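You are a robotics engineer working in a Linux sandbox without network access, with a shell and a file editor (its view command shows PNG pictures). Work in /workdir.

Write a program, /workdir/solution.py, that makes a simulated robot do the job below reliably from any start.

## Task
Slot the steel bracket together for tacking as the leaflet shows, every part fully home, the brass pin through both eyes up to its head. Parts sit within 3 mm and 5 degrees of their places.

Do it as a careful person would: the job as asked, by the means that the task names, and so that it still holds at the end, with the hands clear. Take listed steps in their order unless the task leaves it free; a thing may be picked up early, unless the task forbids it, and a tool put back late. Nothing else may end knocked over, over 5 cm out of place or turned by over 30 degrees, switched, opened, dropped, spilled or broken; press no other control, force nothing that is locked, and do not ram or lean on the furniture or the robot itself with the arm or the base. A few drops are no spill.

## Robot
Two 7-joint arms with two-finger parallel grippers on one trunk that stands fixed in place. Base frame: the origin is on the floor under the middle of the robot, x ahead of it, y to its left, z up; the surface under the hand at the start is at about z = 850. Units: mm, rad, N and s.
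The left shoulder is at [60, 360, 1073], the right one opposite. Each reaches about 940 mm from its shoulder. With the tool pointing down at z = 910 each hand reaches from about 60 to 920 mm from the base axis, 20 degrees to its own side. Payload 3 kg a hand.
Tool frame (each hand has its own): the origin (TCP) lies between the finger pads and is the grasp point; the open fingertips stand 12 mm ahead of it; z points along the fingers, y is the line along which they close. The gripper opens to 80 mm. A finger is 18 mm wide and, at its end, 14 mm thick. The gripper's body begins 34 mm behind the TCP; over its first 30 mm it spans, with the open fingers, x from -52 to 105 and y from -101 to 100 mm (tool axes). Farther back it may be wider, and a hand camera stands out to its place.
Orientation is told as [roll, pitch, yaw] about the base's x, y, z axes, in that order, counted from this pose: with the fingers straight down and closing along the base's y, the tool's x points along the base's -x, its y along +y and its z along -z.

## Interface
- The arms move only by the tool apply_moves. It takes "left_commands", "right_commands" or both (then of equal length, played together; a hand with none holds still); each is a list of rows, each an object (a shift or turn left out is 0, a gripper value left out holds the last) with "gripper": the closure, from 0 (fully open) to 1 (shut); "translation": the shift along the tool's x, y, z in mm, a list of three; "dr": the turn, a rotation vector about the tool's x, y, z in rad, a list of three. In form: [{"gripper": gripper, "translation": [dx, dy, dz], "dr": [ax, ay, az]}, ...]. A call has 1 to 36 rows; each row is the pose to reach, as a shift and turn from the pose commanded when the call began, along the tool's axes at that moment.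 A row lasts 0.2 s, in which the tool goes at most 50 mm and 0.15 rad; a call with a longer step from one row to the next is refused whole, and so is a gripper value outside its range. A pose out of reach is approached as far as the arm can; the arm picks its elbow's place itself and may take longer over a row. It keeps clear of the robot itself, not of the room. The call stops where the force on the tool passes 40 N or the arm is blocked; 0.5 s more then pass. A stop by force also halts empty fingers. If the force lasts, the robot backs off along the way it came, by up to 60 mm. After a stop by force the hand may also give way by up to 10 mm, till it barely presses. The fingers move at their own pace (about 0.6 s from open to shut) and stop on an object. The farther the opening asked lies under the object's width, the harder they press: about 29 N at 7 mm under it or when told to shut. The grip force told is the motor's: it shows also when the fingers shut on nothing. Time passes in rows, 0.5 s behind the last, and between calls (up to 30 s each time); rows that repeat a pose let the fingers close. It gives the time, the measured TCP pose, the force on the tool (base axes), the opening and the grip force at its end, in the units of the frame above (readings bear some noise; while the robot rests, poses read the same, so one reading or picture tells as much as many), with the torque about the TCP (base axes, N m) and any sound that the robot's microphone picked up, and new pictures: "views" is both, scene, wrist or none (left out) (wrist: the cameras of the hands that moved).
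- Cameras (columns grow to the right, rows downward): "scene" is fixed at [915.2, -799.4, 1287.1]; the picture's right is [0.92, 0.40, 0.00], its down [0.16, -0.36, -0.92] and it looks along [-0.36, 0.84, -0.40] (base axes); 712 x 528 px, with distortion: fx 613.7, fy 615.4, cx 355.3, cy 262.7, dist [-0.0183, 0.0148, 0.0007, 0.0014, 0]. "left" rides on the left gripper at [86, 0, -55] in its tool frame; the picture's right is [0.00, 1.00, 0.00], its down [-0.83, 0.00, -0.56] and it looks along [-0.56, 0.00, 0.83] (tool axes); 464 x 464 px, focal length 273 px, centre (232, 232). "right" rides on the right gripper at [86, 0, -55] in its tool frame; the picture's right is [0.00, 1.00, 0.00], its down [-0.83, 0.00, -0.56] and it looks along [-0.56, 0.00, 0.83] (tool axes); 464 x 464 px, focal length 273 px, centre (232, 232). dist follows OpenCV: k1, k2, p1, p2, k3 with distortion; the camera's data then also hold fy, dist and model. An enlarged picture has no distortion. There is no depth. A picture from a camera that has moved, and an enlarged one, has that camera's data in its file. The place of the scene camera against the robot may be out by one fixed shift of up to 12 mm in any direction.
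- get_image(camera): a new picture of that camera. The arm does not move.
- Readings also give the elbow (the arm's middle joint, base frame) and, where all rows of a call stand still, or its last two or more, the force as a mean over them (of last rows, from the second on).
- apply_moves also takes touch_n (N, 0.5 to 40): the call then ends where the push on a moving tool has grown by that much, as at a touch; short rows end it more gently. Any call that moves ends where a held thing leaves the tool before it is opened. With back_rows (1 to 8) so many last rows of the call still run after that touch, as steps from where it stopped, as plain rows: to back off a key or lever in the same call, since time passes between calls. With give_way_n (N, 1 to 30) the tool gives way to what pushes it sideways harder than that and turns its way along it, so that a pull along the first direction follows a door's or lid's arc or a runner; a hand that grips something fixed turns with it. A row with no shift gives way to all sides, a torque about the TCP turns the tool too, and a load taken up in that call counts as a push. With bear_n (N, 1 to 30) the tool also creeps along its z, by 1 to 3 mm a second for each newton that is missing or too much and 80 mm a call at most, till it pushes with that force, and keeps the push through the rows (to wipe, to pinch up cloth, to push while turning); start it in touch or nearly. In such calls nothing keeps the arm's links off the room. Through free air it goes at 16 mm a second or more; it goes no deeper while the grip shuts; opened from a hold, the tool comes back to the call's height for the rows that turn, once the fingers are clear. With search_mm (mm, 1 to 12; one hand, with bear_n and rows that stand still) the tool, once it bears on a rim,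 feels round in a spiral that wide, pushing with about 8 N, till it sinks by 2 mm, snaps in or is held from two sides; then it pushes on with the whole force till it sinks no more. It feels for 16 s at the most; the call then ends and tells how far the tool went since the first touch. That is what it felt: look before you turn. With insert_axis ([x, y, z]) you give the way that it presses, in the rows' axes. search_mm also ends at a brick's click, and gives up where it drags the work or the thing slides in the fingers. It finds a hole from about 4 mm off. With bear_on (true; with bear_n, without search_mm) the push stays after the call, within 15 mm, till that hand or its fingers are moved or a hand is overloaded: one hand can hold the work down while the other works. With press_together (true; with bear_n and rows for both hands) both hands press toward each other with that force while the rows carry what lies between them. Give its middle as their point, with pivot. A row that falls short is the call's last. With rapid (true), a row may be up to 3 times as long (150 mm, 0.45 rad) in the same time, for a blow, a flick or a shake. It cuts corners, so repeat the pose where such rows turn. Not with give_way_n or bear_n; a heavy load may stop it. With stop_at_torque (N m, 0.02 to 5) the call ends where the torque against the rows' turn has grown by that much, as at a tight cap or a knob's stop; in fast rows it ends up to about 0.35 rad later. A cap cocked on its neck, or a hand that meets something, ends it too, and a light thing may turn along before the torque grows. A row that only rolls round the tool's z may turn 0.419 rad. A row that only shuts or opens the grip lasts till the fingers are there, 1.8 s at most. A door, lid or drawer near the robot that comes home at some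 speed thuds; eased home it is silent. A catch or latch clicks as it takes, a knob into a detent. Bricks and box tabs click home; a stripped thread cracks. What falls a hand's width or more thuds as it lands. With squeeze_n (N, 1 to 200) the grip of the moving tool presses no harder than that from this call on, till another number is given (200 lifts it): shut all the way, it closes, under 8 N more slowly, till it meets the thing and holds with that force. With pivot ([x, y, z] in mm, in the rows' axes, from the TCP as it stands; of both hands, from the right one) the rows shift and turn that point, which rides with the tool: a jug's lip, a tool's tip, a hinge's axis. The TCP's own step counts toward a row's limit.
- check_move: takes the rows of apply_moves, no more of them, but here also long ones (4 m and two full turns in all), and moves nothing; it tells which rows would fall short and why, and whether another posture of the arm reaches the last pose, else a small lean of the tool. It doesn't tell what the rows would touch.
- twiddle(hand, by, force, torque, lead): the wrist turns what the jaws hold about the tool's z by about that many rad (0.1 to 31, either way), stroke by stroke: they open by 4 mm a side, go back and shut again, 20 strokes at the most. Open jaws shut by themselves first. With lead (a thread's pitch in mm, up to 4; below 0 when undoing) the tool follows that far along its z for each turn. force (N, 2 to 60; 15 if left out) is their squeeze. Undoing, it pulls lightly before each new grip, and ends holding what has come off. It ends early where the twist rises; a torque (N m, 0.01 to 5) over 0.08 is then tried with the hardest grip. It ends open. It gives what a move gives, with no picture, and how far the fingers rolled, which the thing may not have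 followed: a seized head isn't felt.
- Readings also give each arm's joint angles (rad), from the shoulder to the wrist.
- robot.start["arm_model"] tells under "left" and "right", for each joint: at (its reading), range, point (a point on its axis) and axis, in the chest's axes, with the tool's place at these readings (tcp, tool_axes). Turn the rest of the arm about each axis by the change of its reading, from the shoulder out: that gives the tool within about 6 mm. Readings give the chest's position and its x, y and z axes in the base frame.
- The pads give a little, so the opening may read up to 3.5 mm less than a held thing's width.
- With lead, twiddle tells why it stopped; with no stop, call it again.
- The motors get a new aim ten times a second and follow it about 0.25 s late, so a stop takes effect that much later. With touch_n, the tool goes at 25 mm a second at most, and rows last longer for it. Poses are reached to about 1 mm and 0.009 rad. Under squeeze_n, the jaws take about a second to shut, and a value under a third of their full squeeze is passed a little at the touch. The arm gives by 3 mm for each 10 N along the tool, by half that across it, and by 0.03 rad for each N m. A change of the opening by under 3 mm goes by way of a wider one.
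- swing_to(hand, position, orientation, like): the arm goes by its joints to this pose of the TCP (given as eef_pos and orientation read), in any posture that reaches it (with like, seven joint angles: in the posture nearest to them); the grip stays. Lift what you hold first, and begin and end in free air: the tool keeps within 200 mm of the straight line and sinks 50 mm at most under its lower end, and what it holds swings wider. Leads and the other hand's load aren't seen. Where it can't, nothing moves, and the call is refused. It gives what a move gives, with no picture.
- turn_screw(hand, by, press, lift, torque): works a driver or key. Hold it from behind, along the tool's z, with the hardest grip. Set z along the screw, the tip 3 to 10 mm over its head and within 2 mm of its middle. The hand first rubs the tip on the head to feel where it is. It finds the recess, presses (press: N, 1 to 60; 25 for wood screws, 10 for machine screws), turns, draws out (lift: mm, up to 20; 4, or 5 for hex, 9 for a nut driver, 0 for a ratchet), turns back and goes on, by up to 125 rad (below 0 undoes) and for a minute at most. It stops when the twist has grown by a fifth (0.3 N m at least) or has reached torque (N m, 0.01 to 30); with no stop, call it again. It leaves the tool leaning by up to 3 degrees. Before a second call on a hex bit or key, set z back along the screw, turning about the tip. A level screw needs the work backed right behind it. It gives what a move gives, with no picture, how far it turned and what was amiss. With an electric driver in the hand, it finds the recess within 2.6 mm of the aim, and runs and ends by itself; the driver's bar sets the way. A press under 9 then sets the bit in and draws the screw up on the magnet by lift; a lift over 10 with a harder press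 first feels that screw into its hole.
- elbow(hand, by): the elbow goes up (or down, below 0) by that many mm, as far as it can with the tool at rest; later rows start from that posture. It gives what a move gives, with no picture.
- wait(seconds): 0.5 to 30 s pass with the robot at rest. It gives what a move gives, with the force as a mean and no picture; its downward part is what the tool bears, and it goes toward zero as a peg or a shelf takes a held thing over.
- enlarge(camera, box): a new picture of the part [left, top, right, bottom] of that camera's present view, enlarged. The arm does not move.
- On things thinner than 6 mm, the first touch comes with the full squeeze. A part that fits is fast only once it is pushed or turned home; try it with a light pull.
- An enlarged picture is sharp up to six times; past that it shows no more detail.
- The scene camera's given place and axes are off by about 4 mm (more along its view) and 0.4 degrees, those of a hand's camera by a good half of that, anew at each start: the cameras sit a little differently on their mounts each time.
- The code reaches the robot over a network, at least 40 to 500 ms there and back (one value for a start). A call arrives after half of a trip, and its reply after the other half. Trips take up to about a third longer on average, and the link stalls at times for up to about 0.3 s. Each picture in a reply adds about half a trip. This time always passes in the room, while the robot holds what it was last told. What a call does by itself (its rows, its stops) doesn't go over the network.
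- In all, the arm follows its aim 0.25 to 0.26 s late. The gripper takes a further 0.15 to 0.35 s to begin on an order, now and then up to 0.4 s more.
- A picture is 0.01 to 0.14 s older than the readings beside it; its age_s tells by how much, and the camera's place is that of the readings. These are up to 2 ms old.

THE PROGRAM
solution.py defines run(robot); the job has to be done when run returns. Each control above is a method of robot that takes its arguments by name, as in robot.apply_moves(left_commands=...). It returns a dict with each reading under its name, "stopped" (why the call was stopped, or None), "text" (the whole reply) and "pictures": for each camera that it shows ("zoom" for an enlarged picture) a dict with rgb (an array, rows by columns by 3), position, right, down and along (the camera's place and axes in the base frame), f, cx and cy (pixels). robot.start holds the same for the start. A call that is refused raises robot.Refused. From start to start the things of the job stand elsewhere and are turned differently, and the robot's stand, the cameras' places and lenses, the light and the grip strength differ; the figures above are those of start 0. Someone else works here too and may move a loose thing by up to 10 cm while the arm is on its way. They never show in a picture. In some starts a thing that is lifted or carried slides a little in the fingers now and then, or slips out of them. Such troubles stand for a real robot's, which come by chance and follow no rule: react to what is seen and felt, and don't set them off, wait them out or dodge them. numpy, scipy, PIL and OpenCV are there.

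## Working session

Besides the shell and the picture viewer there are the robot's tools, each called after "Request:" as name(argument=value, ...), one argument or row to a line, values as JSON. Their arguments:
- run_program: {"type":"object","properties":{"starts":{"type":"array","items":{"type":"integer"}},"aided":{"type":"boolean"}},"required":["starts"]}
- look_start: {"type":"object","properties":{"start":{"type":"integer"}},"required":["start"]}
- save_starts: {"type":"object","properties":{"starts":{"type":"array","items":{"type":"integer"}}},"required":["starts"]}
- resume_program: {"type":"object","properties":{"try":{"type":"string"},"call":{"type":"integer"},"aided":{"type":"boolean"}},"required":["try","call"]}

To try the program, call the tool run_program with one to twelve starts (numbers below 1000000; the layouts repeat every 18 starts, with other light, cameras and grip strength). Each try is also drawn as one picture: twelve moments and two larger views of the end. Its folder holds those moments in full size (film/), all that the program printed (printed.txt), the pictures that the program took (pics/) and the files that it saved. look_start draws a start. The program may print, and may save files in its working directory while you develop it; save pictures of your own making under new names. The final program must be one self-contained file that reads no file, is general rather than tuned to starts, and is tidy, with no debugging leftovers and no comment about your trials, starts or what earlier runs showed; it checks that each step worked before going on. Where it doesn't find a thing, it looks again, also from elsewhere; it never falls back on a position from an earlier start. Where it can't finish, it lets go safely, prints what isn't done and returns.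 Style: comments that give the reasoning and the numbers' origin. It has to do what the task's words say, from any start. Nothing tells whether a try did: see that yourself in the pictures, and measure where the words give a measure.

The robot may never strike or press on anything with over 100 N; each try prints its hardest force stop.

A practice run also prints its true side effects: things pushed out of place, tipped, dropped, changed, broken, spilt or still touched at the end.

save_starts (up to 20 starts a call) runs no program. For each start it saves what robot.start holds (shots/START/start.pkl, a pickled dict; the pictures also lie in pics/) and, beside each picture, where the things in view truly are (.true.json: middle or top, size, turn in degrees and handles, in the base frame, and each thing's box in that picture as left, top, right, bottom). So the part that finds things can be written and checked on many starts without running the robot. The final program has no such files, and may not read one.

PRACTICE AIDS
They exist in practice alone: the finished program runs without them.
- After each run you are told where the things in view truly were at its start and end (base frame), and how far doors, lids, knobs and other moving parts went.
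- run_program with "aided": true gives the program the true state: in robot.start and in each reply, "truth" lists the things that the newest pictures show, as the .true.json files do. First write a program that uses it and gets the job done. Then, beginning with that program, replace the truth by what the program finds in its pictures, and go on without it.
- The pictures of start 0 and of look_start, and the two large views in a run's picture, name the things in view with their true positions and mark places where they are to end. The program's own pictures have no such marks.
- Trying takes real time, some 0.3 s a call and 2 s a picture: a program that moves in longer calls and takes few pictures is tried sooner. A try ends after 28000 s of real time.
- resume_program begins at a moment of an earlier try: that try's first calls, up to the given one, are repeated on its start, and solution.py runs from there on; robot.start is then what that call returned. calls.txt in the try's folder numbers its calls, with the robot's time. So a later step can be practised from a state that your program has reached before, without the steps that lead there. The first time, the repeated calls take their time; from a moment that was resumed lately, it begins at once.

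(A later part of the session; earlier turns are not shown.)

```bash
cd /workdir/dev; ls; wc -l p*.py; cat h5.py; grep -n "pin" p4_find.py | head -80
```

```text
a1.py
a10.py
a11.py
a12.py
a2.py
a3.py
a4.py
a5.py
a6.py
a7.py
a8.py
a9.py
aid.py
all.sh
b1.py
b10.py
b11.py
b2.py
b3.py
b4.py
b5.py
b6.py
b7.py
b8.py
b9.py
bak22
bak23
base0.py
c1.py
c2.py
c3.py
c4.py
c5.py
c6.py
c7.py
c8.py
c9.py
cfg.py
dbg.py
e1.py
e2.py
e3.py
e4.py
e5.py
e6.py
e7.py
e8.py
ed.py
exp1.py
f1.py
f2.py
f3.py
final.py
fit0.py
fit6.pkl
found.pkl
g1.py
g2.py
g3.py
h1.py
h2.py
h3.py
h4.py
h5.py
inj.py
m2.py
m3.py
m4.py
m5.py
m6.pkl
mk.sh
mock.py
mont.py
p1_geom.py
p2_models.py
p3_vision.py
p4_find.py
p5_arm.py
p6_plan.py
p7_bench.py
p8_job.py
rec.py
states.pkl
strays.pkl
surv.pkl
x1.py
x2.py
x3.py
   207 p1_geom.py
   133 p2_models.py
   248 p3_vision.py
   219 p4_find.py
   249 p5_arm.py
   299 p6_plan.py
   414 p7_bench.py
   596 p8_job.py
  2365 total
from dbg import *
import gc,time
rng=np.random.default_rng(1)
# pin suspects on sweeps
for n,ps,th,kind,xy in pickle.load(open('strays.pkl','rb')):
    P=[pic(ps,j) for j in range(4)]; t0=time.time()
    b=Job.__new__(Job); b.parts=[Thing(k,T) for k,T in th if k not in('rack','leaflet','plate','pin')]
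    for k,T in th:
        if k in('rack','leaflet','plate'): setattr(b,k,Thing(k,T))
    b.fixtures=Thing('fixtures',[T for k,T,h in ps[3]['things'] if k=='fixtures'][0]); b.last_seen=[]
    pin=Thing('pin',[T for k,T in th if k=='pin'][0])
    print(n,[round(norm(CHART[c]-pin.middle[:2])) for c in b.suspects(P,'pin')],'%.0fs'%(time.time()-t0),end=' ')
    T,q=recognise(P[1:],'pin',pin.middle+rng.uniform(-40,40,3),0,b.bodies()); print(to_twist(inv(pin.T)@T),round(q,2),'%.0fs'%(time.time()-t0),flush=True)
for d in sorted(glob.glob('/workdir/runs/01[4-9]_*/log.pkl'))+['/workdir/runs/027_start129/log.pkl']:
    L=pickle.load(open(d,'rb')); sc=[]
    for i in range(9,len(L)):
        try: pin=[T for k,T,h in L[i]['things'] if k=='pin'][0]
        except Exception: continue
        p=pic(L,i); B=bodies_of(L,i,'pin'); e=exposure([p],SHAPES['pin'],pin,B)
        if e>.1 and L[i]['cam']=='right': sc.append((e*p.f/norm(p.pose[:3,3]-pin[:3,3]),i))
    if len(sc)>2:
        idx=[]
        for _,i in sorted(sc)[::-1]:
            if len(idx)<3 and all(norm(L[i]['position']-L[j]['position'])>100 for j in idx): idx.append(i)
        pin=Thing('pin',pin); T,q=recognise([pic(L,i) for i in idx],'pin',pin.middle+rng.uniform(-40,40,3),0,B); print(d[14:26],idx,to_twist(inv(pin.T)@T),round(q,2),round(support([pic(L,i) for i in idx],*pin.body,B),2),flush=True)
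    del L; gc.collect()
166:        # Above the picture's median, this tint is 0.25 to 0.45 on the pin and under 0.15 on wood and steel.
173:def recognise_pin(pictures, spot, others):
174:    """The pin lies along a line near the spot on which the pictures agree that all is brass."""
184:        T = search(pictures, SHAPES["pin"], T, others, (6, 4, 8, 0, 0.2, 0.12), 2)[0]
185:        found.append(settle(pictures, SHAPES["pin"], T, others))
207:    if kind == "pin":
208:        return recognise_pin(pictures, spot, others)
```

```bash
cd /workdir/dev; cat p4_find.py; cat p2_models.py
```

```text
# ---------------------------------------------------------------------------
# Finding things anywhere on the table. The pictures are laid on a level chart,
# where what lies at the chart's height agrees between them and the lamps'
# reflections do not.
# ---------------------------------------------------------------------------
CELL = 2.0
CHART = np.stack(np.meshgrid(np.arange(200, 1100, CELL), np.arange(-620, 440, CELL)), -1)


def chart_points(z, thin=1):
    grid = CHART[::thin, ::thin]
    return np.dstack([grid, np.full(grid.shape[:2], z)])


def coverage(picture, z, others=()):
    """1 for the chart's cells that the picture shows, else 0."""
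    points = chart_points(z, 2)
    seen = picture.shows(points.reshape(-1, 3), others).reshape(points.shape[:2]).astype(np.float32)
    return cv2.resize(cv2.erode(seen, np.ones((3, 3))), CHART.shape[1::-1], interpolation=cv2.INTER_NEAREST)


def peaks(score, apart, count):
    """The chart's best cells, at least this many mm apart."""
    score = score.copy()
    for _ in range(count):
        cell = np.unravel_index(score.argmax(), score.shape)
        if score[cell] <= 0:
            return
        yield cell
        score[norm(CHART - CHART[cell], axis=2) < apart] = 0


def likeness(pictures, prism, z, yaws=(0,)):
    """Charts, one for each yaw, of how well the prism's upper face, level at z, suits the pictures."""
    field, views = 0, 0.5
    for picture in pictures:
        seen = coverage(picture, z)
        field = field + edge_field(picture.sample(picture.project(chart_points(z)))) * seen[..., None]
        views = views + seen
    field = cv2.GaussianBlur(field / views[..., None], (0, 0), 1.3)
    outline, scores = prism.edges[prism.edges[:, 8] > 0.5], []
    radius = int(norm(outline[:, :2], axis=1).max() / CELL) + 2
    for yaw in yaws:
        u, v = np.round(apply(turn(z=yaw), outline[:, :3])[:, :2] / CELL).astype(int).T + radius
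        template = np.zeros((2 * radius + 1, 2 * radius + 1, 2), np.float32)
        np.add.at(template, (v, u), doubled(apply(turn(z=yaw), outline[:, 9:12])) / len(outline))
        scores.append(sum(cv2.filter2D(field[..., k], -1, template[..., k]) for k in (0, 1)))
    return np.array(scores)


def scan(pictures, prism, z, count):
    """Likely poses of a prism, alike after half a turn, whose upper face is level at z."""
    # From one yaw to the next, the outline moves by 3 cells at most.
    yaws = np.linspace(0, PI, int(norm(prism.half[:2]) / CELL), endpoint=False)
    scores = likeness(pictures, prism, z, yaws)
    return [flat(*CHART[cell], z, yaws[scores[:, cell[0], cell[1]].argmax()]) for cell in peaks(scores.max(0), 20, count)]


def best_fit(pictures, shape, guesses, others, spans):
    """The best of the guesses and its support, each fitted in the picture that shows most of it.

    One picture at a time, because a camera that is not yet calibrated puts them a few mm apart.
    """
    best = (None, 0.0)
    for T in guesses:
        sets = edges_in(pictures, shape, T, others)
        if sets:
            picture = max(sets, key=lambda e: np.minimum(e.scale, 1).sum()).picture
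            T, quality = fit([picture], shape, T, others, spans)
            # A guess that is mostly hidden is easily confirmed by the edges of what hides it.
            best = max(best, (T, quality * min(1, 5 * exposure([picture], shape, T, others))), key=lambda f: f[1])
    return best


def unexplained(picture, known):
    """The picture's edge field without the edges of the known bodies."""
    field = picture.field.copy()
    for k, (shape, T) in enumerate(known):
        for e in edges_in([picture], shape, T, known[:k] + known[k + 1:]):
            half = e.normal[:, ::-1] * [1, -1] * 2.5 * e.scale[:, None]
            cv2.polylines(field, np.stack([e.uv - half, e.uv + half], 1).astype(np.int32), False, (0, 0),
                          max(3, round(1.5 * np.median(e.scale))))
    return field


def knots(pictures, known, z):
    """Charts, at height z, of knots of edges that no known body explains, and of the brightness."""
    logs, views = 0, 1e-12
    for picture in pictures:
        # Reflections are blurred, so they hold little fine detail.
        grey = picture.image.mean(2)
        detail = cv2.GaussianBlur(np.abs(grey - cv2.GaussianBlur(grey, (0, 0), 1.2)), (0, 0), 1.0)
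        field = unexplained(picture, known) * (detail / (detail + 3))[..., None]
        layers = picture.sample(picture.project(chart_points(z)), np.dstack([field, norm(field, axis=2), grey]))
        layers = cv2.GaussianBlur(layers, (0, 0), 8 / CELL)
        # Edges that all run one way cancel here.
        knot = np.maximum(layers[..., 2] - norm(layers[..., :2], axis=2), 0)
        # The mean is a geometric one, so that the pictures have to agree. Far ones count for less.
        weight = coverage(picture, z, known) / ((chart_points(z) - picture.pose[:3, 3]) ** 2).sum(2)
        logs, views = logs + weight * np.log([knot + 0.005, layers[..., 3] / 255]), views + weight
    return np.exp(logs / views) * (views > 1e-9)


def relief(bodies, corner, size):
    """The height of the table and of the bodies on it, in cells of 1 mm from the corner on."""
    heights = np.full((size, size), TABLE_Z, np.float32)
    solids = [apply(T, prism.edges[:, :3]) for shape, T in bodies for prism in shape]
    for points in sorted(solids, key=lambda points: points[:, 2].max()):
        hull = cv2.convexHull(np.round(points[:, :2] - corner).astype(np.int32))
        cv2.fillConvexPoly(heights, hull, points[:, 2].max())
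    return heights


# How a flat part can come to rest: its slope, and in how many turns about its own normal that is tried.
SLOPES = ((0, 1), (0.2, 8), (0.42, 8), (0.7, 4), (1.0, 4), (1.3, 4), (PI / 2, 16))


def landings(pictures, kind, spot, square, others, span=40, step=4.0):
    """Poses of a flat part within the span of the spot, the likeliest first.

    It is let down in every attitude on to what is there, and the outline of the face toward
    each camera is held against the picture. The yaws begin at `square`, that of the rails.
    """
    prism = SHAPES[kind][0]
    rows = prism.moved(inv(prism.frame)).edges
    rows = rows[rows[:, 8] > 0.5]
    rows = rows[::1 + len(rows) // 70]
    outline, tangents = (rows[:, :3] - prism.middle) * [1, 1, 0], rows[:, 3:6]
    grid = spot[:2] + np.mgrid[-span:span + 1:step, -span:span + 1:step].reshape(2, -1).T
    corner = spot[:2] - span - 80
    heights = relief(others, corner, 2 * (span + 80))
    views = []
    for picture in pictures:
        sigma = 0.5 * step * picture.f / norm(picture.pose[:3, 3] - spot)
        field = cv2.GaussianBlur(0.3 * picture.field + 0.7 * unexplained(picture, others), (0, 0), sigma)
        views.append((picture, inv(picture.pose), field * sigma))
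    found = []
    faces = [turn(), turn(y=PI)] if kind == "gusset" else [turn()]
    attitudes = [turn(x=slope) @ turn(z=2 * PI * k / count) @ face
                 for slope, count in SLOPES for k in range(count) for face in faces]
    yaws = square + np.linspace(0, 2 * PI, 4 * round(norm(prism.half) / step), endpoint=False)
    for attitude, yaw in itertools.product(attitudes, yaws):
        R = turn(z=yaw) @ attitude
        points, thickness = apply(R, outline), R[:3, 2] * prism.half[2]
        u, v = ((grid[:, k, None] - corner[k] + points[:, k] + 0.5).astype(np.int32) for k in (0, 1))
        middles = np.c_[grid, (heights[v, u] - points[:, 2]).max(1) + abs(thickness[2])]
        score = 0
        for picture, back, field in views:
            face = points + thickness * np.sign(thickness @ (picture.pose[:3, 3] - spot))
            along = picture.project(spot + face + apply(R, tangents)) - picture.project(spot + face)
            normals = doubled(along[:, ::-1] * [-1, 1]) / (norm(along, axis=1)[:, None] + 1e-9)
            x, y, z = (apply(back, middles).T[:, :, None] + (back[:3, :3] @ face.T)[:, None]).astype(np.float32)
            seen = cv2.remap(field, x / z * picture.f + np.float32(picture.centre[0]),
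                             y / z * picture.f + np.float32(picture.centre[1]), cv2.INTER_NEAREST)
            score = score + seen.reshape(len(grid), -1) @ normals.ravel().astype(np.float32) / np.median(norm(along, axis=1))
        best = score.argmax()
        found.append((score[best], shift(*middles[best]) @ R @ shift(*-prism.middle) @ inv(prism.frame)))
    return [T for _, T in sorted(found, key=lambda f: -f[0])]


def brass_at(pictures, points):
    """The share of the pictures that show brass at each of these points (rows by columns by 3)."""
    share = 0
    for picture in pictures:
        red, green, blue = cv2.split(np.log(cv2.GaussianBlur(picture.rgb, (0, 0), 1.0).astype(np.float32) + 6))
        # Above the picture's median, this tint is 0.25 to 0.45 on the pin and under 0.15 on wood and steel.
        tint = 2 * green - red - blue
        brass = np.pad(np.clip((tint - np.median(tint) - 0.15) / 0.1, 0, 1)[1:-1, 1:-1], 1)
        share = share + picture.sample(picture.project(points), brass) / len(pictures)
    return share


def recognise_pin(pictures, spot, others):
    """The pin lies along a line near the spot on which the pictures agree that all is brass."""
    points = np.mgrid[-75:76:3, -75:76:3, 0:110:3].reshape(3, 51 * 51, -1).T + [*spot[:2], TABLE_Z]
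    middles = points.reshape(-1, 3)[np.argsort(-brass_at(pictures, points).ravel())[:1500:3]]
    turns = [turn(z=k * PI / 16) @ turn(y=pitch) for k in range(16) for pitch in np.arange(-2, 3) * 0.15]
    lines = np.concatenate([np.outer(np.arange(-30, 31, 10), R[:3, 0]) for R in turns])
    filled = brass_at(pictures, middles[:, None] + lines).reshape(len(middles), len(turns), -1).mean(2)
    weights = filled ** 16 + 1e-30
    best, found = weights.sum(0).argmax(), []
    for half in HALF_TURNS:
        T = shift(*np.average(middles, 0, weights[:, best])) @ turns[best] @ half @ shift(-13.5)
        T = search(pictures, SHAPES["pin"], T, others, (6, 4, 8, 0, 0.2, 0.12), 2)[0]
        found.append(settle(pictures, SHAPES["pin"], T, others))
    T, quality = max(found, key=lambda f: f[1])
    return T, quality * (filled.max() > 0.5)


def recognise_boss(pictures, spot, others):
    """A boss stands on its spigot or on its head, or it lies on its side."""
    shape, found = SHAPES["boss"], []
    poses = [shift(z=TAB), shift(z=13.5) @ turn(x=PI)] + [
        flat(0, 0, 12, k * PI / 12) @ turn(y=PI / 2) @ shift(z=-3) for k in range(24)]
    for floor, pose in itertools.product(np.unique(relief(others, spot[:2] - 12, 24).round())[:4], poses):
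        T = shift(*spot[:2], floor) @ pose
        found.append(search(pictures, shape, T, others, in_plane(T, UP, 11, 0), 1.4))
    found.sort(key=lambda f: -f[1])
    # It may rest a little aslant, on the edge of something, or lie between two of the yaws.
    found = [fit(pictures, shape, T, others, (2, 2, 2, 0, 0, 0), (1, 1, 1, 0.08, 0.08, 0.08)) for T, _ in found[:4]]
    found += [settle(pictures, shape, T, others) for T, _ in found if abs(T[2, 2]) < 0.5]
    return max(found, key=lambda f: f[1])


def recognise(pictures, kind, spot, square, others):
    """The resting pose of such a part near the spot that suits the pictures best, and its support."""
    if kind == "pin":
        return recognise_pin(pictures, spot, others)
    if kind == "boss":
        return recognise_boss(pictures, spot, others)
    guesses = []
    for T in landings(pictures, kind, spot, square, others):
        if all(norm(to_twist(inv(guess) @ T) * [1, 1, 1, 30, 30, 30]) > 7 for guess in guesses):
            guesses.append(T)
        if len(guesses) == 30:
            break
    return max((settle(pictures, SHAPES[kind], T, others) for T in guesses), key=lambda f: f[1])


# ---------------------------------------------------------------------------
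# The kit. Sizes are in mm, measured in enlarged pictures of the parts; the
# places are those of the leaflet's view from above. Each slot and hole is 1 mm
# larger than what goes into it.
# ---------------------------------------------------------------------------
TABLE_Z = 850.0
SHEET = 6.0     # webs, ribs, gussets and lugs
SLAB = 8.0      # foot plate and deck
TAB = 7.5       # how far tabs and the boss's spigot stand out
LEAD = 1.5      # chamfer on tabs and notches, in the sheet's plane only
HEIGHT = 50.0   # webs and ribs, without tabs
EYE = 24.0      # the lugs' eyes above the deck
PIN_HEAD = 20.0
RIB_X, WEB_Y, TAB_X, GUSSET_X, LUG_X = 44.0, 18.0, 22.0, 66.0, 16.0
HOLE = np.array([78.0, 42.0])


def tab(x, width, z, out):
    """Outline of a tab on the edge at z, pointing up (1) or down (-1), left to right."""
    left, right, end = x - width / 2, x + width / 2, z + out * TAB
    return [(left, z), (left, end - out * LEAD), (left + LEAD, end),
            (right - LEAD, end), (right, end - out * LEAD), (right, z)]


def notch(x, z, inward):
    """Outline of a halving notch, left to right."""
    left, right, end = x - 3.5, x + 3.5, z + inward * HEIGHT / 2
    return [(left - LEAD, z), (left, z + inward * LEAD), (left, end),
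            (right, end), (right, z + inward * LEAD), (right + LEAD, z)]


def sheet(outline, holes=()):
    """An upright part: x along it, y across it, z up from the edge that it stands on."""
    return [Prism(outline, -SHEET / 2, SHEET / 2, holes, turn(x=PI / 2), step=2.0, across=1.0)]


WEB_SLOTS = [rectangle(17, 7, sx * TAB_X, sy * WEB_Y) for sx in (-1, 1) for sy in (-1, 1)]
WEB_TOP = notch(0, HEIGHT, -1)[3:] + tab(TAB_X, 16, HEIGHT, 1) + notch(RIB_X, HEIGHT, -1)
LUG_TOP = [(20 * np.cos(a), EYE + 20 * np.sin(a)) for a in np.linspace(0, PI, 17)]
ALONG_X = turn(y=PI / 2)
SHAPES = {
    # z = 0 on its upper face
    "plate": [Prism(rectangle(200, 130), -SLAB, 0, WEB_SLOTS
                    + [rectangle(23, 7, s * GUSSET_X) for s in (-1, 1)]
                    + [circle(17, *s * HOLE) for s in (-1, 1)], step=3.0)],
    "web": sheet(mirrored(tab(TAB_X, 16, 0, -1) + [(60, 0), (60, HEIGHT)] + WEB_TOP[::-1])),
    "rib": sheet(mirrored(notch(WEB_Y, 0, 1) + [(52, 0), (52, 10), (28, HEIGHT)])),
    # x = 0 in the middle of its tab, the toe toward +x
    "gusset": sheet([(-19, 0)] + tab(0, 22, 0, -1) + [(21, 0), (21, 17.6), (-5, 44), (-19, 44)]),
    "lug": sheet([(-20, 0)] + tab(0, 20, 0, -1) + [(20, 0)] + LUG_TOP, [circle(13, 0, EYE)]),
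    # z = 0 on its lower face
    "deck": [Prism(rectangle(124, 56), 0, SLAB,
                   WEB_SLOTS + [rectangle(7, 21, s * LUG_X) for s in (-1, 1)])],
    # z = 0 at the shoulder, the spigot below
    "boss": [Prism(circle(24), 0, 13.5, [circle(11, n=16)]), Prism(circle(16, n=16), -TAB, 0)],
    # x = 0 at the shoulder, the shank along +x; its last 6 mm are a cone
    "pin": [Prism(circle(19.5), -19.4, 0, frame=ALONG_X, across=1.5),
            Prism(circle(11.6), 0, 41, frame=ALONG_X, across=1.5, ends=()),
            Prism(circle(7.5, n=12), 45, 47, frame=ALONG_X, step=1.0, ends=(1,))],
}

# The rack has z = 0 on its board. A row of long parts and a row of short ones
# stand between wooden rails, 45 mm apart; the deck lies on two battens.
BOARD = 12.0
RACK_HALF = (120.0, 170.0)
LONG_X, SHORT_X, FIRST_Y, PITCH = -45.0, 80.0, -145.0, 45.0
RACKED = (
    [("web", shift(LONG_X, FIRST_Y + PITCH * i, TAB)) for i in (0, 1)]
    + [("rib", shift(LONG_X, FIRST_Y + PITCH * i, 0)) for i in (2, 3, 4)]
    + [("gusset", shift(SHORT_X, FIRST_Y + PITCH * i, TAB)) for i in (0, 1)]
    + [("lug", shift(SHORT_X, FIRST_Y + PITCH * i, TAB)) for i in (2, 3)]
    + [("deck", shift(LONG_X, 105, 10)), ("pin", flat(86, 147, 10, PI))])
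RAIL_LENGTH = {"web": 100, "rib": 90, "gusset": 36, "lug": 36}
SHAPES["rack"] = (
    [block(2 * RACK_HALF[0], 2 * RACK_HALF[1], -BOARD, 0, step=5.0)]
    + [block(RAIL_LENGTH[kind], 5, 0, 12, T[0, 3], T[1, 3] + side * 6, step=5.0)
       for kind, T in RACKED if kind in RAIL_LENGTH for side in (-1, 1)]
    + [block(8, 40, 0, 10, LONG_X + side * 45, 105, step=5.0) for side in (-1, 1)]
    + [Prism(rectangle(32, 32, SHORT_X, y), 0, 8, [circle(18, SHORT_X, y)]) for y in (37, 93)])
# The leaflet is an A3 sheet that leans back by 27 degrees; its frame is in the middle of
# its foot line, with y toward its back.
LEAFLET_FACE = turn(x=PI / 2 - 0.47)
SHAPES["leaflet"] = [Prism(rectangle(420, 297, 0, 148.5), -2, 0, frame=LEAFLET_FACE, step=8.0)]
# The bare table, in the rack's frame: from its edges at this x and y to the leaflet, and to the
# bench's own clamp and work, which are up to 195 mm high. The hands keep out of there, and
# away from the monitor that hangs beyond the rack's far end.
EDGE_X, EDGE_Y, FIXTURES_X = -130.0, -450.0, 425.0
SHAPES["fixtures"] = [block(300, 330, -BOARD, 195 - BOARD, FIXTURES_X + 150, -15, step=15.0),
                      block(600, 100, 150, 560, step=30.0).moved(flat(-225, 585, 0, -0.35))]
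SHAPES["kit"] = joined([(SHAPES["rack"], np.eye(4))] + [(SHAPES[kind], T) for kind, T in RACKED])

# The leaflet's steps: each kind of part with its seats in the plate's frame. The
# bracket looks the same after half a turn, so the pin may go in from either end.
HALF_TURNS = [turn(), turn(z=PI)]
SEATS = {
    "web": [half @ shift(y=WEB_Y) for half in HALF_TURNS],
    "rib": [flat(x, 0, 0, PI / 2) for x in (0, RIB_X, -RIB_X)],
    "gusset": [half @ shift(GUSSET_X) for half in HALF_TURNS],
    "boss": [half @ shift(*HOLE) for half in HALF_TURNS],
    "deck": [shift(z=HEIGHT)],
    "lug": [flat(x, 0, HEIGHT + SLAB, PI / 2) for x in (LUG_X, -LUG_X)],
    "pin": [half @ shift(-LUG_X - SHEET / 2, 0, HEIGHT + SLAB + EYE) for half in HALF_TURNS],
}
COUNT = {"web": 2, "rib": 3, "gusset": 2, "boss": 2, "deck": 1, "lug": 2, "pin": 1}
# The turns after which a part fits its seat again.
SYMMETRIES = {kind: HALF_TURNS for kind in ("web", "rib", "deck", "lug")}
SYMMETRIES.update(gusset=[turn()], pin=[turn()], boss=[turn(z=k * PI / 12) for k in range(24)])


class Thing:
    def __init__(self, kind, T):
        self.kind, self.shape, self.T = kind, SHAPES[kind], T
        self.seat = None        # one of SEATS, once it is home
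        self.origin = T         # where it was last taken from
        self.edges = np.vstack([prism.edges[:, :3] for prism in self.shape])

    @property
    def body(self):
        return self.shape, self.T

    @property
    def points(self):
        return apply(self.T, self.edges)

    @property
    def middle(self):
        return apply(self.T, (self.edges.min(0) + self.edges.max(0)) / 2)

    @property
    def place(self):
        return self.T[:3, 3]
```

```bash
cd /workdir/dev; cat p7_bench.py
```

```text
# ---------------------------------------------------------------------------
# What is known of the bench, and moving and looking about it.
# ---------------------------------------------------------------------------
HIDDEN = 0.08       # exposure under which a picture tells nothing of a thing
# Where an idle hand waits. The right one leaves room for the left arm over the plate; the left
# one has the bench's monitor beside it.
RESTS = {"right": (280, -550), "left": (350, 378)}
PATIENCE = 2700.0   # seconds; about three times what the moves and looks of the job add up to


def in_place(part, home):
    """Whether the part sits at this pose, by a little less than the task's 3 mm and 5 degrees."""
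    errors = [to_twist(inv(home @ symmetry) @ part.T) for symmetry in SYMMETRIES[part.kind]]
    counted = {"boss": [3, 4], "pin": [4, 5]}.get(part.kind, [3, 4, 5])
    return any(norm(e[:3]) < 2.6 and norm(e[counted]) < 0.075 for e in errors)


class Lost(Trouble):
    """A thing is not where it was last seen."""

    def __init__(self, thing):
        super().__init__(f"the {thing.kind} is not where it was")
        self.thing = thing


class Bench:
    def __init__(self, robot):
        self.arms = [Arm(robot, "right"), Arm(robot, "left")]
        self.rack = self.leaflet = self.fixtures = self.plate = None
        self.parts = []         # the kit without the plate, as far as it is found
        self.clutter = None     # a chart of the table's holes and stains
        self.last_seen = []     # where the parts that are missing now were

    def mind_time(self):
        if max(arm.time for arm in self.arms) > PATIENCE:
            raise Stuck("it is taking too long")

    def things(self, *but):
        return [t for t in [self.rack, self.leaflet, self.fixtures, self.plate] + self.parts if t and t not in but]

    def bodies(self, *but):
        return [t.body for t in self.things(self.fixtures, *but)]

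    def loose(self, kind=None):
        return [p for p in self.parts if p.seat is None and kind in (None, p.kind)]

    def seated(self, kind=None):
        return [p for p in self.parts if p.seat is not None and kind in (None, p.kind)]

    def free_seats(self, kind):
        return [seat for seat in SEATS[kind] if not any(p.seat is seat for p in self.seated(kind))]

    def riders(self, carrier):
        """The parts that go along with the plate or with the rack."""
        if carrier is self.plate:
            return self.seated()
        return [p for p in self.loose() if self.to_rack(point_of(p.middle)) < 0
                and all(p is not arm.part for arm in self.arms)]

    def carry(self, carrier, T):
        for part in self.riders(carrier):
            part.T = T @ inv(carrier.T) @ part.T
        carrier.T = T

    def to_tall_things(self, points):
        """How far points of the table are before the fixtures and before the leaflet."""
        leaflet = stance_of(self.leaflet.T)
        return np.minimum(self.to_fixtures(points), -((points - leaflet[0]) / leaflet[1]).imag)

    def to_fixtures(self, points):
        bench = stance_of(self.fixtures.T)
        return FIXTURES_X - ((points - bench[0]) / bench[1]).real

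    def to_edge(self, points):
        bench = stance_of(self.fixtures.T)
        local = (points - bench[0]) / bench[1]
        return np.minimum(local.real - EDGE_X, local.imag - EDGE_Y)

    def to_rack(self, points):
        return outside(stance_of(self.rack.T), points, RACK_HALF)

    def clearance(self, points):
        return np.min([self.to_rack(points), self.to_tall_things(points), self.to_edge(points)], axis=0)

    # -- moving --------------------------------------------------------------
    def overhead(self, arm, T):
        """T, raised till the hand and its load are 20 mm above everything in the kit."""
        top = max([t.points[:, 2].max() for t in self.parts if t is not arm.part] + [TABLE_Z + 40])
        points = hand_points(FULL_GAP)
        if arm.part:
            points = np.vstack([points, apply(arm.grip, arm.part.edges)])
        return raised(T, max(0.0, top + 20 - apply(T, points)[:, 2].min()))

    def route(self, arm, T):
        """Waypoints up, across and down to T, round the leaflet if need be."""
        start, end = self.overhead(arm, arm.aim), self.overhead(arm, T)

        def nearer(pose):
            return shift(*-130 * level(arm.bearing(pose[:3, 3]))) @ raised(pose, 30)
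        routes = [[], [nearer(start)], [nearer(end)], [nearer(start), nearer(end)]]
        room = Room(self.things(arm.part))
        best = (-np.inf, [])
        for route in routes:
            poses = arm.path([start] + route + [end], 60)
            poses = [arm.drawn_in(p) for p in poses if p[2, 3] > min(start[2, 3], end[2, 3]) - 1]
            best = max(best, (min(room(arm, p, arm.gap) for p in poses), route), key=lambda r: r[0])
            if best[0] > 12:
                break
        return [start] * bool(start[2, 3] > arm.aim[2, 3] + 1) + best[1] + [end] * bool(end[2, 3] > T[2, 3] + 1) + [T]

    def follow(self, arm, route, **options):
        """Moves along route(). Many long moves can wind the arm up; then it is unwound and tries again."""
        stopped = arm.move(*route(), **options)
        if stopped and arm.wound_up():
            self.unwind(arm)
            stopped = arm.move(*route(), **options)
        self.expect(arm, stopped)

    def unwind(self, arm):
        note("UNWIND", arm.side, arm.joints, arm.pose[:3, 3])
        arm.move(arm.drawn_in(raised(arm.aim, max(0.0, TABLE_Z + 300 - arm.aim[2, 3]))), step=20)   # as far as it can
        self.expect(arm, None)
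        if self.overhead(arm, arm.pose)[2, 3] > arm.pose[2, 3] + 10:
            raise Trouble(f"the {arm.side} arm cannot rise")
        arm.swing_back()

    def travel(self, arm, T, **options):
        for other in self.arms:
            if other is not arm and not other.part:
                self.stand_by(other)
        self.follow(arm, lambda: self.route(arm, T), **options)

    def expect(self, arm, stopped):
        """Checks after a move that the hand got there and still has its load."""
        if arm.part and arm.gap < arm.width - 4.5:
            part, arm.part = arm.part, None
            note("DROPPED", part.kind, arm.pose[:3, 3], arm.lag, stopped)
            part.T = shift(*-arm.lag) @ part.T      # a slip is reported that much later
            # It has fallen straight back, or into its seat, or else to the table under the hand.
            T = min([part.origin] + [self.plate.T @ seat for seat in self.free_seats(part.kind)],
                    key=lambda T: norm(T[:2, 3] - part.place[:2]))
            part.T = T if norm(T[:2, 3] - part.place[:2]) < 30 else raised(part.T, TABLE_Z - part.points[:, 2].min())
            arm.set_gap(min(arm.width + 10, FULL_GAP))
            raise Lost(part)
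        if stopped:
            raise Trouble(f"the {arm.side} arm did not get there ({stopped})")

    def stand_by(self, arm):
        """Takes the arm up and to its own side, out of the other's way."""
        rest = tool_down(*RESTS[arm.side], TABLE_Z + 300, 0)

        def route():
            above = arm.drawn_in(raised(arm.aim, max(0.0, TABLE_Z + 210 - arm.aim[2, 3])))
            return self.overhead(arm, arm.aim), above, rest
        if norm(arm.pose[:3, 3] - rest[:3, 3]) > 30:
            self.follow(arm, route)

    # -- looking -------------------------------------------------------------
    def viewpoint(self, arm, point, twist, distance, leans=(0, 0.15, 0.3, 0.45, 0.6), lowest=0.0):
        """A free pose that faces the point, the hand turned by twist from the arm's line."""
        bearing, room = arm.bearing(point), Room(self.things(arm.part))
        for further, lean in itertools.product((0, 50, 100, 150), leans):
            T = arm.facing(point, distance + further, bearing + twist, lean * level(bearing))
            if (T[2, 3] >= lowest and np.allclose(self.overhead(arm, T), T) and arm.reaches(T)
                    and room(arm, T, FULL_GAP) >= ROOMY):
                return T
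        return None

    def look(self, arm, T, points=None):
        self.travel(arm, T, rest=3, gap=None if arm.part else FULL_GAP)
        return arm.picture(points)

    def close_looks(self, thing, count, margin=25):
        """Enlarged pictures from the sides that show most of the thing."""
        options, others = [], self.bodies(thing)
        for arm, twist in itertools.product(self.arms, np.arange(-2, 5) * 0.75):
            T = self.viewpoint(arm, thing.middle, np.sign(arm.mid_twist) * twist, 170)
            if T is not None:
                seen = exposure([arm.view(T)], *thing.body, others) / np.sqrt(norm(T[:3, 3] - thing.middle))
                options.append((seen * (1 if arm.calibrated else 0.5), arm, twist, T))
        pictures = []
        while options and len(pictures) < count:
            _, arm, twist, T = max(options, key=lambda option: option[0])
            options = [option for option in options if option[1] is arm and abs(option[2] - twist) > 1]
            self.calibrate(arm)
            pictures.append(self.look(arm, T, widened(thing.points, margin)))
        if not pictures:
            raise Trouble(f"no camera gets near the {thing.kind}")
        return pictures

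    def calibrate(self, arm):
        """Finds the camera's true seat by looking at the plate with the hand turned all round."""
        if arm.calibrated:
            return
        pictures, sign = [], np.sign(arm.mid_twist)
        for twist, distance in ((-1.4, 230), (0, 400), (0, 220), (1.5, 230), (3.0, 230)):
            T = self.viewpoint(arm, self.plate.place, sign * twist, distance)
            if T is not None:
                pictures.append(self.look(arm, T, self.plate.points))
        solved = solve_mount(pictures, self.plate.T, self.bodies(self.plate))
        note("mount", arm.side, len(pictures), solved and to_twist(solved[0]))
        if solved is None:
            raise Lost(self.plate)
        arm.mount[:], arm.calibrated = solved[0], True
        self.carry(self.plate, solved[1])

    def sight(self, pictures, thing, slide=7.0, spin=0.08):
        """Measures a resting thing anew, near where it was; None if the pictures do not show it."""
        others = self.bodies(thing)
        seen = exposure(pictures, *thing.body, others)
        if seen < (2 * HIDDEN if thing is self.plate else HIDDEN):
            note("hidden", thing.kind, seen)
            return None
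        round_ = thing.kind == "boss" and abs(thing.T[2, 2]) > 0.8
        spans = in_plane(thing.T, UP, slide, 0 if round_ else spin)
        # From one picture, height and pitch are known better beforehand than they can be seen.
        if thing in (self.plate, self.rack):
            slack = (1, 1, 1, 1e-4, 1e-4, 1e-4)
        elif thing.kind in RAIL_LENGTH and thing.T[2, 2] > 0.8:     # it may lean in its slot
            slack = (1, 1, 0.03, 0.03, 1e-4, 1e-4)
        else:
            slack = (0.03, 0.03, 0.03, 0.002, 0.002, 0.002)
        # It is taken to have stayed unless it fits clearly better elsewhere.
        T = refine(pictures, *thing.body, others, np.maximum(spans / 7, slack))
        quality = support(pictures, thing.shape, T, others)
        moved = fit(pictures, *thing.body, others, spans, slack)
        if moved[1] > quality + 0.03:
            T, quality = moved
        note("sight", thing.kind, to_twist(inv(thing.T) @ T), quality, "exposure", seen)
        if quality < (FAINT if thing is self.rack else FOUND):
            raise Lost(thing)
        if thing in (self.plate, self.rack):
            self.carry(thing, raised(T, thing.T[2, 3] - T[2, 3]))
        else:
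            thing.T = T
        return T

    def sight_load(self, arm, pictures):
        """Measures how the part lies in the fingers: it may have slid between the pads."""
        part, T = arm.part, arm.pose @ arm.grip
        others, across = self.bodies(part), arm.pose[:3, 1]
        if exposure(pictures, *part.body, others) < HIDDEN:
            note("load hidden", exposure(pictures, *part.body, others))
            return
        # A sheet is seen edge on, so only its corners tell where it is between the pads. Each
        # further freedom is therefore granted only if the corners then fit clearly better.
        plane = in_plane(T, across, 1, 0)
        slack = np.where(in_plane(T, across, 1, 1) > 0, [0.25] * 3 + [0.002] * 3, [0.5] * 3 + [0.004] * 3)
        found = refine(pictures, part.shape, T, others, slack)
        best = support(pictures, part.shape, found, others, plane)
        for spans, lead in ((plane * (7, 7, 0, 0, 0, 0), 0.05), (plane * 7, 0.12)):
            other = fit(pictures, part.shape, T, others, spans, slack)[0]
            quality = support(pictures, part.shape, other, others, plane)
            if quality > best + lead:
                found, best = other, quality
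        note("load", part.kind, to_twist(inv(T) @ found), best)
        part.T, arm.grip = found, inv(arm.pose) @ found

    # -- finding -------------------------------------------------------------
    def sweep(self, round_):
        """Pictures of the whole table, from above all that stands on it; each round from other places."""
        aside, twist = 70 * np.exp(2.4j * round_) * (round_ > 0), 0.5 * np.sin(2.4 * round_)
        pictures = []
        for k, spot in ((1, 750 + 100j), (0, 560), (0, 620 - 300j), (0, 800 - 150j)):
            arm, spot = self.arms[k], spot + aside
            T = self.viewpoint(arm, np.array([spot.real, spot.imag, TABLE_Z]), twist, 420,
                               (-0.3, -0.15, 0, 0.15), TABLE_Z + 290)
            if T is not None:
                pictures.append(self.look(arm, T))
        return pictures

    def find_rack(self, pictures):
        spans = (8, 8, 0, 0, 0, 0.04)
        guesses = scan(pictures, SHAPES["rack"][0], TABLE_Z + BOARD, 2)
        shape = joined([t.body for t in [self.rack] + self.riders(self.rack)]) if self.rack else SHAPES["kit"]
        T, quality = best_fit(pictures, shape, [T @ half for T in guesses for half in HALF_TURNS], [], spans)
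        note("rack", T[:2, 3], heading(T), quality)
        if quality < FAINT:
            raise Trouble("the rack is not to be seen")
        T[2, 3] = TABLE_Z + BOARD
        if self.rack:
            return self.carry(self.rack, T)
        # The leaflet stands behind the rack's far end.
        others = [(shape, T)]
        guess = search(pictures, SHAPES["leaflet"], T @ shift(190, 210, -BOARD), others, (90, 45, 0, 0, 0, 0.12), 4)[0]
        leaflet, quality = fit(pictures, SHAPES["leaflet"], guess, others, spans)
        note("leaflet", to_twist(inv(T) @ leaflet), quality)
        if quality < FAINT:
            raise Trouble("the leaflet is not to be seen")
        self.rack, self.leaflet, self.fixtures = Thing("rack", T), Thing("leaflet", leaflet), Thing("fixtures", T)
        self.parts = [Thing(kind, T @ slot) for kind, slot in RACKED]

    def find_plate(self, pictures):
        shape = joined([t.body for t in [self.plate] + self.seated()]) if self.plate else SHAPES["plate"]
        guesses = [T for T in scan(pictures, SHAPES["plate"][0], TABLE_Z + SLAB, 5)
                   if self.clearance(point_of(T[:2, 3])) > 30][:3] + [t.T for t in [self.plate] if t]
        others = self.bodies(self.plate, *self.seated())
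        T, quality = best_fit(pictures, shape, guesses, others, (8, 8, 0, 0, 0, 0.04))
        note("plate", T is not None and T[:2, 3], quality)
        if quality < FOUND + 0.1:
            raise Trouble("the foot plate is not to be seen")
        self.plate = self.plate or Thing("plate", T)
        before, merits = self.plate.T, []
        # It looks the same after half a turn. The lesser turn is taken, unless its odd parts show otherwise.
        odd = [part for part in self.seated() if self.free_seats(part.kind)]
        for half in HALF_TURNS:
            self.carry(self.plate, flat(*T[:2, 3], TABLE_Z + SLAB, heading(T)) @ half)
            seen = sum(best_fit(pictures, p.shape, [p.T], self.bodies(p), (3, 3, 0, 0, 0, 0))[1] for p in odd)
            lead = 1 if norm(T[:3, 3] - before[:3, 3]) < 15 else 0.05
            merits.append((seen + lead * before[:3, 0] @ self.plate.T[:3, 0], self.plate.T))
        self.carry(self.plate, max(merits, key=lambda merit: merit[0])[1])

    def missing(self):
        return [kind for kind, count in COUNT.items() for _ in range(count - sum(p.kind == kind for p in self.parts))]

    def suspects(self, pictures, kind):
        """Cells of the chart where a missing part of this kind may be, the likeliest first."""
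        cells = CHART[..., 0] + 1j * CHART[..., 1]
        beside_leaflet = np.abs(apply(inv(self.leaflet.T), chart_points(0))[..., 0]) > 210
        likely = 1.0 * (self.to_edge(cells) > -10) * (self.to_tall_things(cells) > np.where(beside_leaflet, -100, 8))
        if self.last_seen:      # nothing falls, rolls or is moved much over 100 mm
            likely *= np.exp(-np.min([np.abs(cells - place) for place in self.last_seen], axis=0) / 100)
        if kind == "pin":       # on the table, the rack's board, its rails or the deck
            brass = np.max([brass_at(pictures, chart_points(TABLE_Z + z)) for z in (9, 21, 33, 75)], axis=0)
            return list(peaks(cv2.GaussianBlur(brass ** 2, (0, 0), 3) * np.minimum(4 * likely, 1), 60, 4))
        knot, bright = knots(pictures, self.bodies(), TABLE_Z + (20 if kind == "boss" else 10))
        prism = SHAPES[kind][0]
        if kind == "boss":      # one that stands shows a ring, 21 mm above what it stands on
            raised_floor = np.minimum(outside(stance_of(self.plate.T), cells), self.to_rack(cells)) < 8
            ring = np.maximum(*(likeness(pictures, prism, TABLE_Z + z)[0] * where
                                for z, where in ((21, 1), (30, raised_floor))))
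            return list(peaks((2 * knot + ring) * bright * likely, 22, 12))
        # A flat part shows its outline, on the table, on the rack's board or on its rails.
        face = prism.moved(shift(*-prism.middle) @ inv(prism.frame))
        yaws = np.linspace(0, 2 * PI, int(norm(prism.half[:2])), endpoint=False)
        outline = np.max([likeness(pictures, face, TABLE_Z + z, yaws).max(0) for z in (6, 17, 30)], axis=0)
        return list(peaks(outline * np.minimum(4 * likely, 1), 35, 4)) + list(peaks(knot * bright * likely, 35, 4))

    def find_stray(self, pictures, kind):
        """Looks closely at each suspect, till no part of this kind is missing."""
        small = kind == "boss"
        for cell in self.suspects(pictures, kind):
            if kind not in self.missing():
                return
            if any(p.shape[0].distance(p.T, np.r_[CHART[cell], p.middle[2]][None], 12)[0] < (12 if small else 0)
                   for p in self.loose()):
                continue
            dummy = Thing("boss", shift(*CHART[cell], relief(self.bodies(), CHART[cell] - 8, 16).max() + TAB))
            self.mind_time()
            try:
                close = self.close_looks(dummy, *((2, 25) if small else (3, 70)))
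            except Trouble:     # what is out of the arms' reach is none of the kit
                note("stray out of reach", CHART[cell])
                continue
            T, quality = recognise(close, kind, dummy.place, heading(self.rack.T), self.bodies())
            note("stray", CHART[cell], len(close), kind, T[:3, 3], T[:3, 2], quality)
            if quality > (FOUND + 0.07 if small else SURE):
                self.parts.append(Thing(kind, T))

    def examine(self, part):
        """Looks for the part near its pose from three sides, and notes whether it is in a seat or is missing."""
        pictures, others = self.close_looks(part, 3, 25 if part.kind == "boss" else 45), self.bodies(part)
        spans = (9, 9, 9, 0, 0, 0)
        if part.kind == "pin" and part.place[2] > TABLE_Z + 60:     # it may have slid in the eyes
            spans = (18, 2, 2, 0, 0, 0)
        elif part.kind in RAIL_LENGTH and self.to_rack(point_of(part.place)) < 0:      # or along its rails
            spans = (42, 6, 9, 0, 0, 0)
        T = search(pictures, part.shape, part.T, others, spans, 1.5)[0]
        T, quality = fit(pictures, part.shape, T, others, (2, 2, 2, 0.06, 0.06, 0.06), (1, 1, 1, 0.05, 0.05, 0.05))
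        note("examined", part.kind, len(pictures), T[:3, 3], T[:3, 2], quality)
        if quality < SURE + 0.15:
            fallen = recognise(pictures, part.kind, part.middle, heading(self.rack.T), others)
            note("  or fallen", fallen[0][:3, 3], fallen[0][:3, 2], fallen[1])
            if fallen[1] > quality + 0.03:
                T, quality = fallen
        part.seat = None
        if quality < (FOUND if part.kind in ("boss", "pin") else SURE):
            self.last_seen.append(point_of(part.middle))
            return self.parts.remove(part)
        part.T = T
        for seat in self.free_seats(part.kind):
            if in_place(part, self.plate.T @ seat):
                part.seat = seat

    def survey(self, doubtful=()):
        """Finds the rack and the plate, looks again at the doubtful parts, and finds those that are missing."""
        for round_ in range(3):
            pictures = self.sweep(round_)
            try:
                self.find_rack(pictures)
                before = self.plate and self.plate.T
                self.find_plate(pictures)
                self.calibrate(self.arms[0])
                self.sight([p for p in pictures if p.mount is self.arms[0].mount], self.rack, 8, 0.03)
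                self.clutter = knots(pictures, self.bodies(), TABLE_Z)[0]
                if before is not None and norm(before - self.plate.T) > 15:
                    # A boss may have gone along with the plate, or have been pushed by it.
                    self.last_seen += [point_of(boss.place) for boss in self.loose("boss")]
                    self.parts = [p for p in self.parts if p not in self.loose("boss")]
                for part in doubtful:
                    if part in self.parts:
                        self.examine(part)
                # Bosses come first, since another part may have come to rest on one.
                for kind in sorted(set(self.missing()), key=lambda kind: (kind != "boss", kind)):
                    self.find_stray(pictures, kind)
                if self.missing():
                    raise Trouble(f"a {self.missing()[0]} is not to be seen")
                return self.last_seen.clear()
            except Trouble as trouble:
                note("survey:", trouble)
                reason = str(trouble)
        raise Stuck(reason)
```

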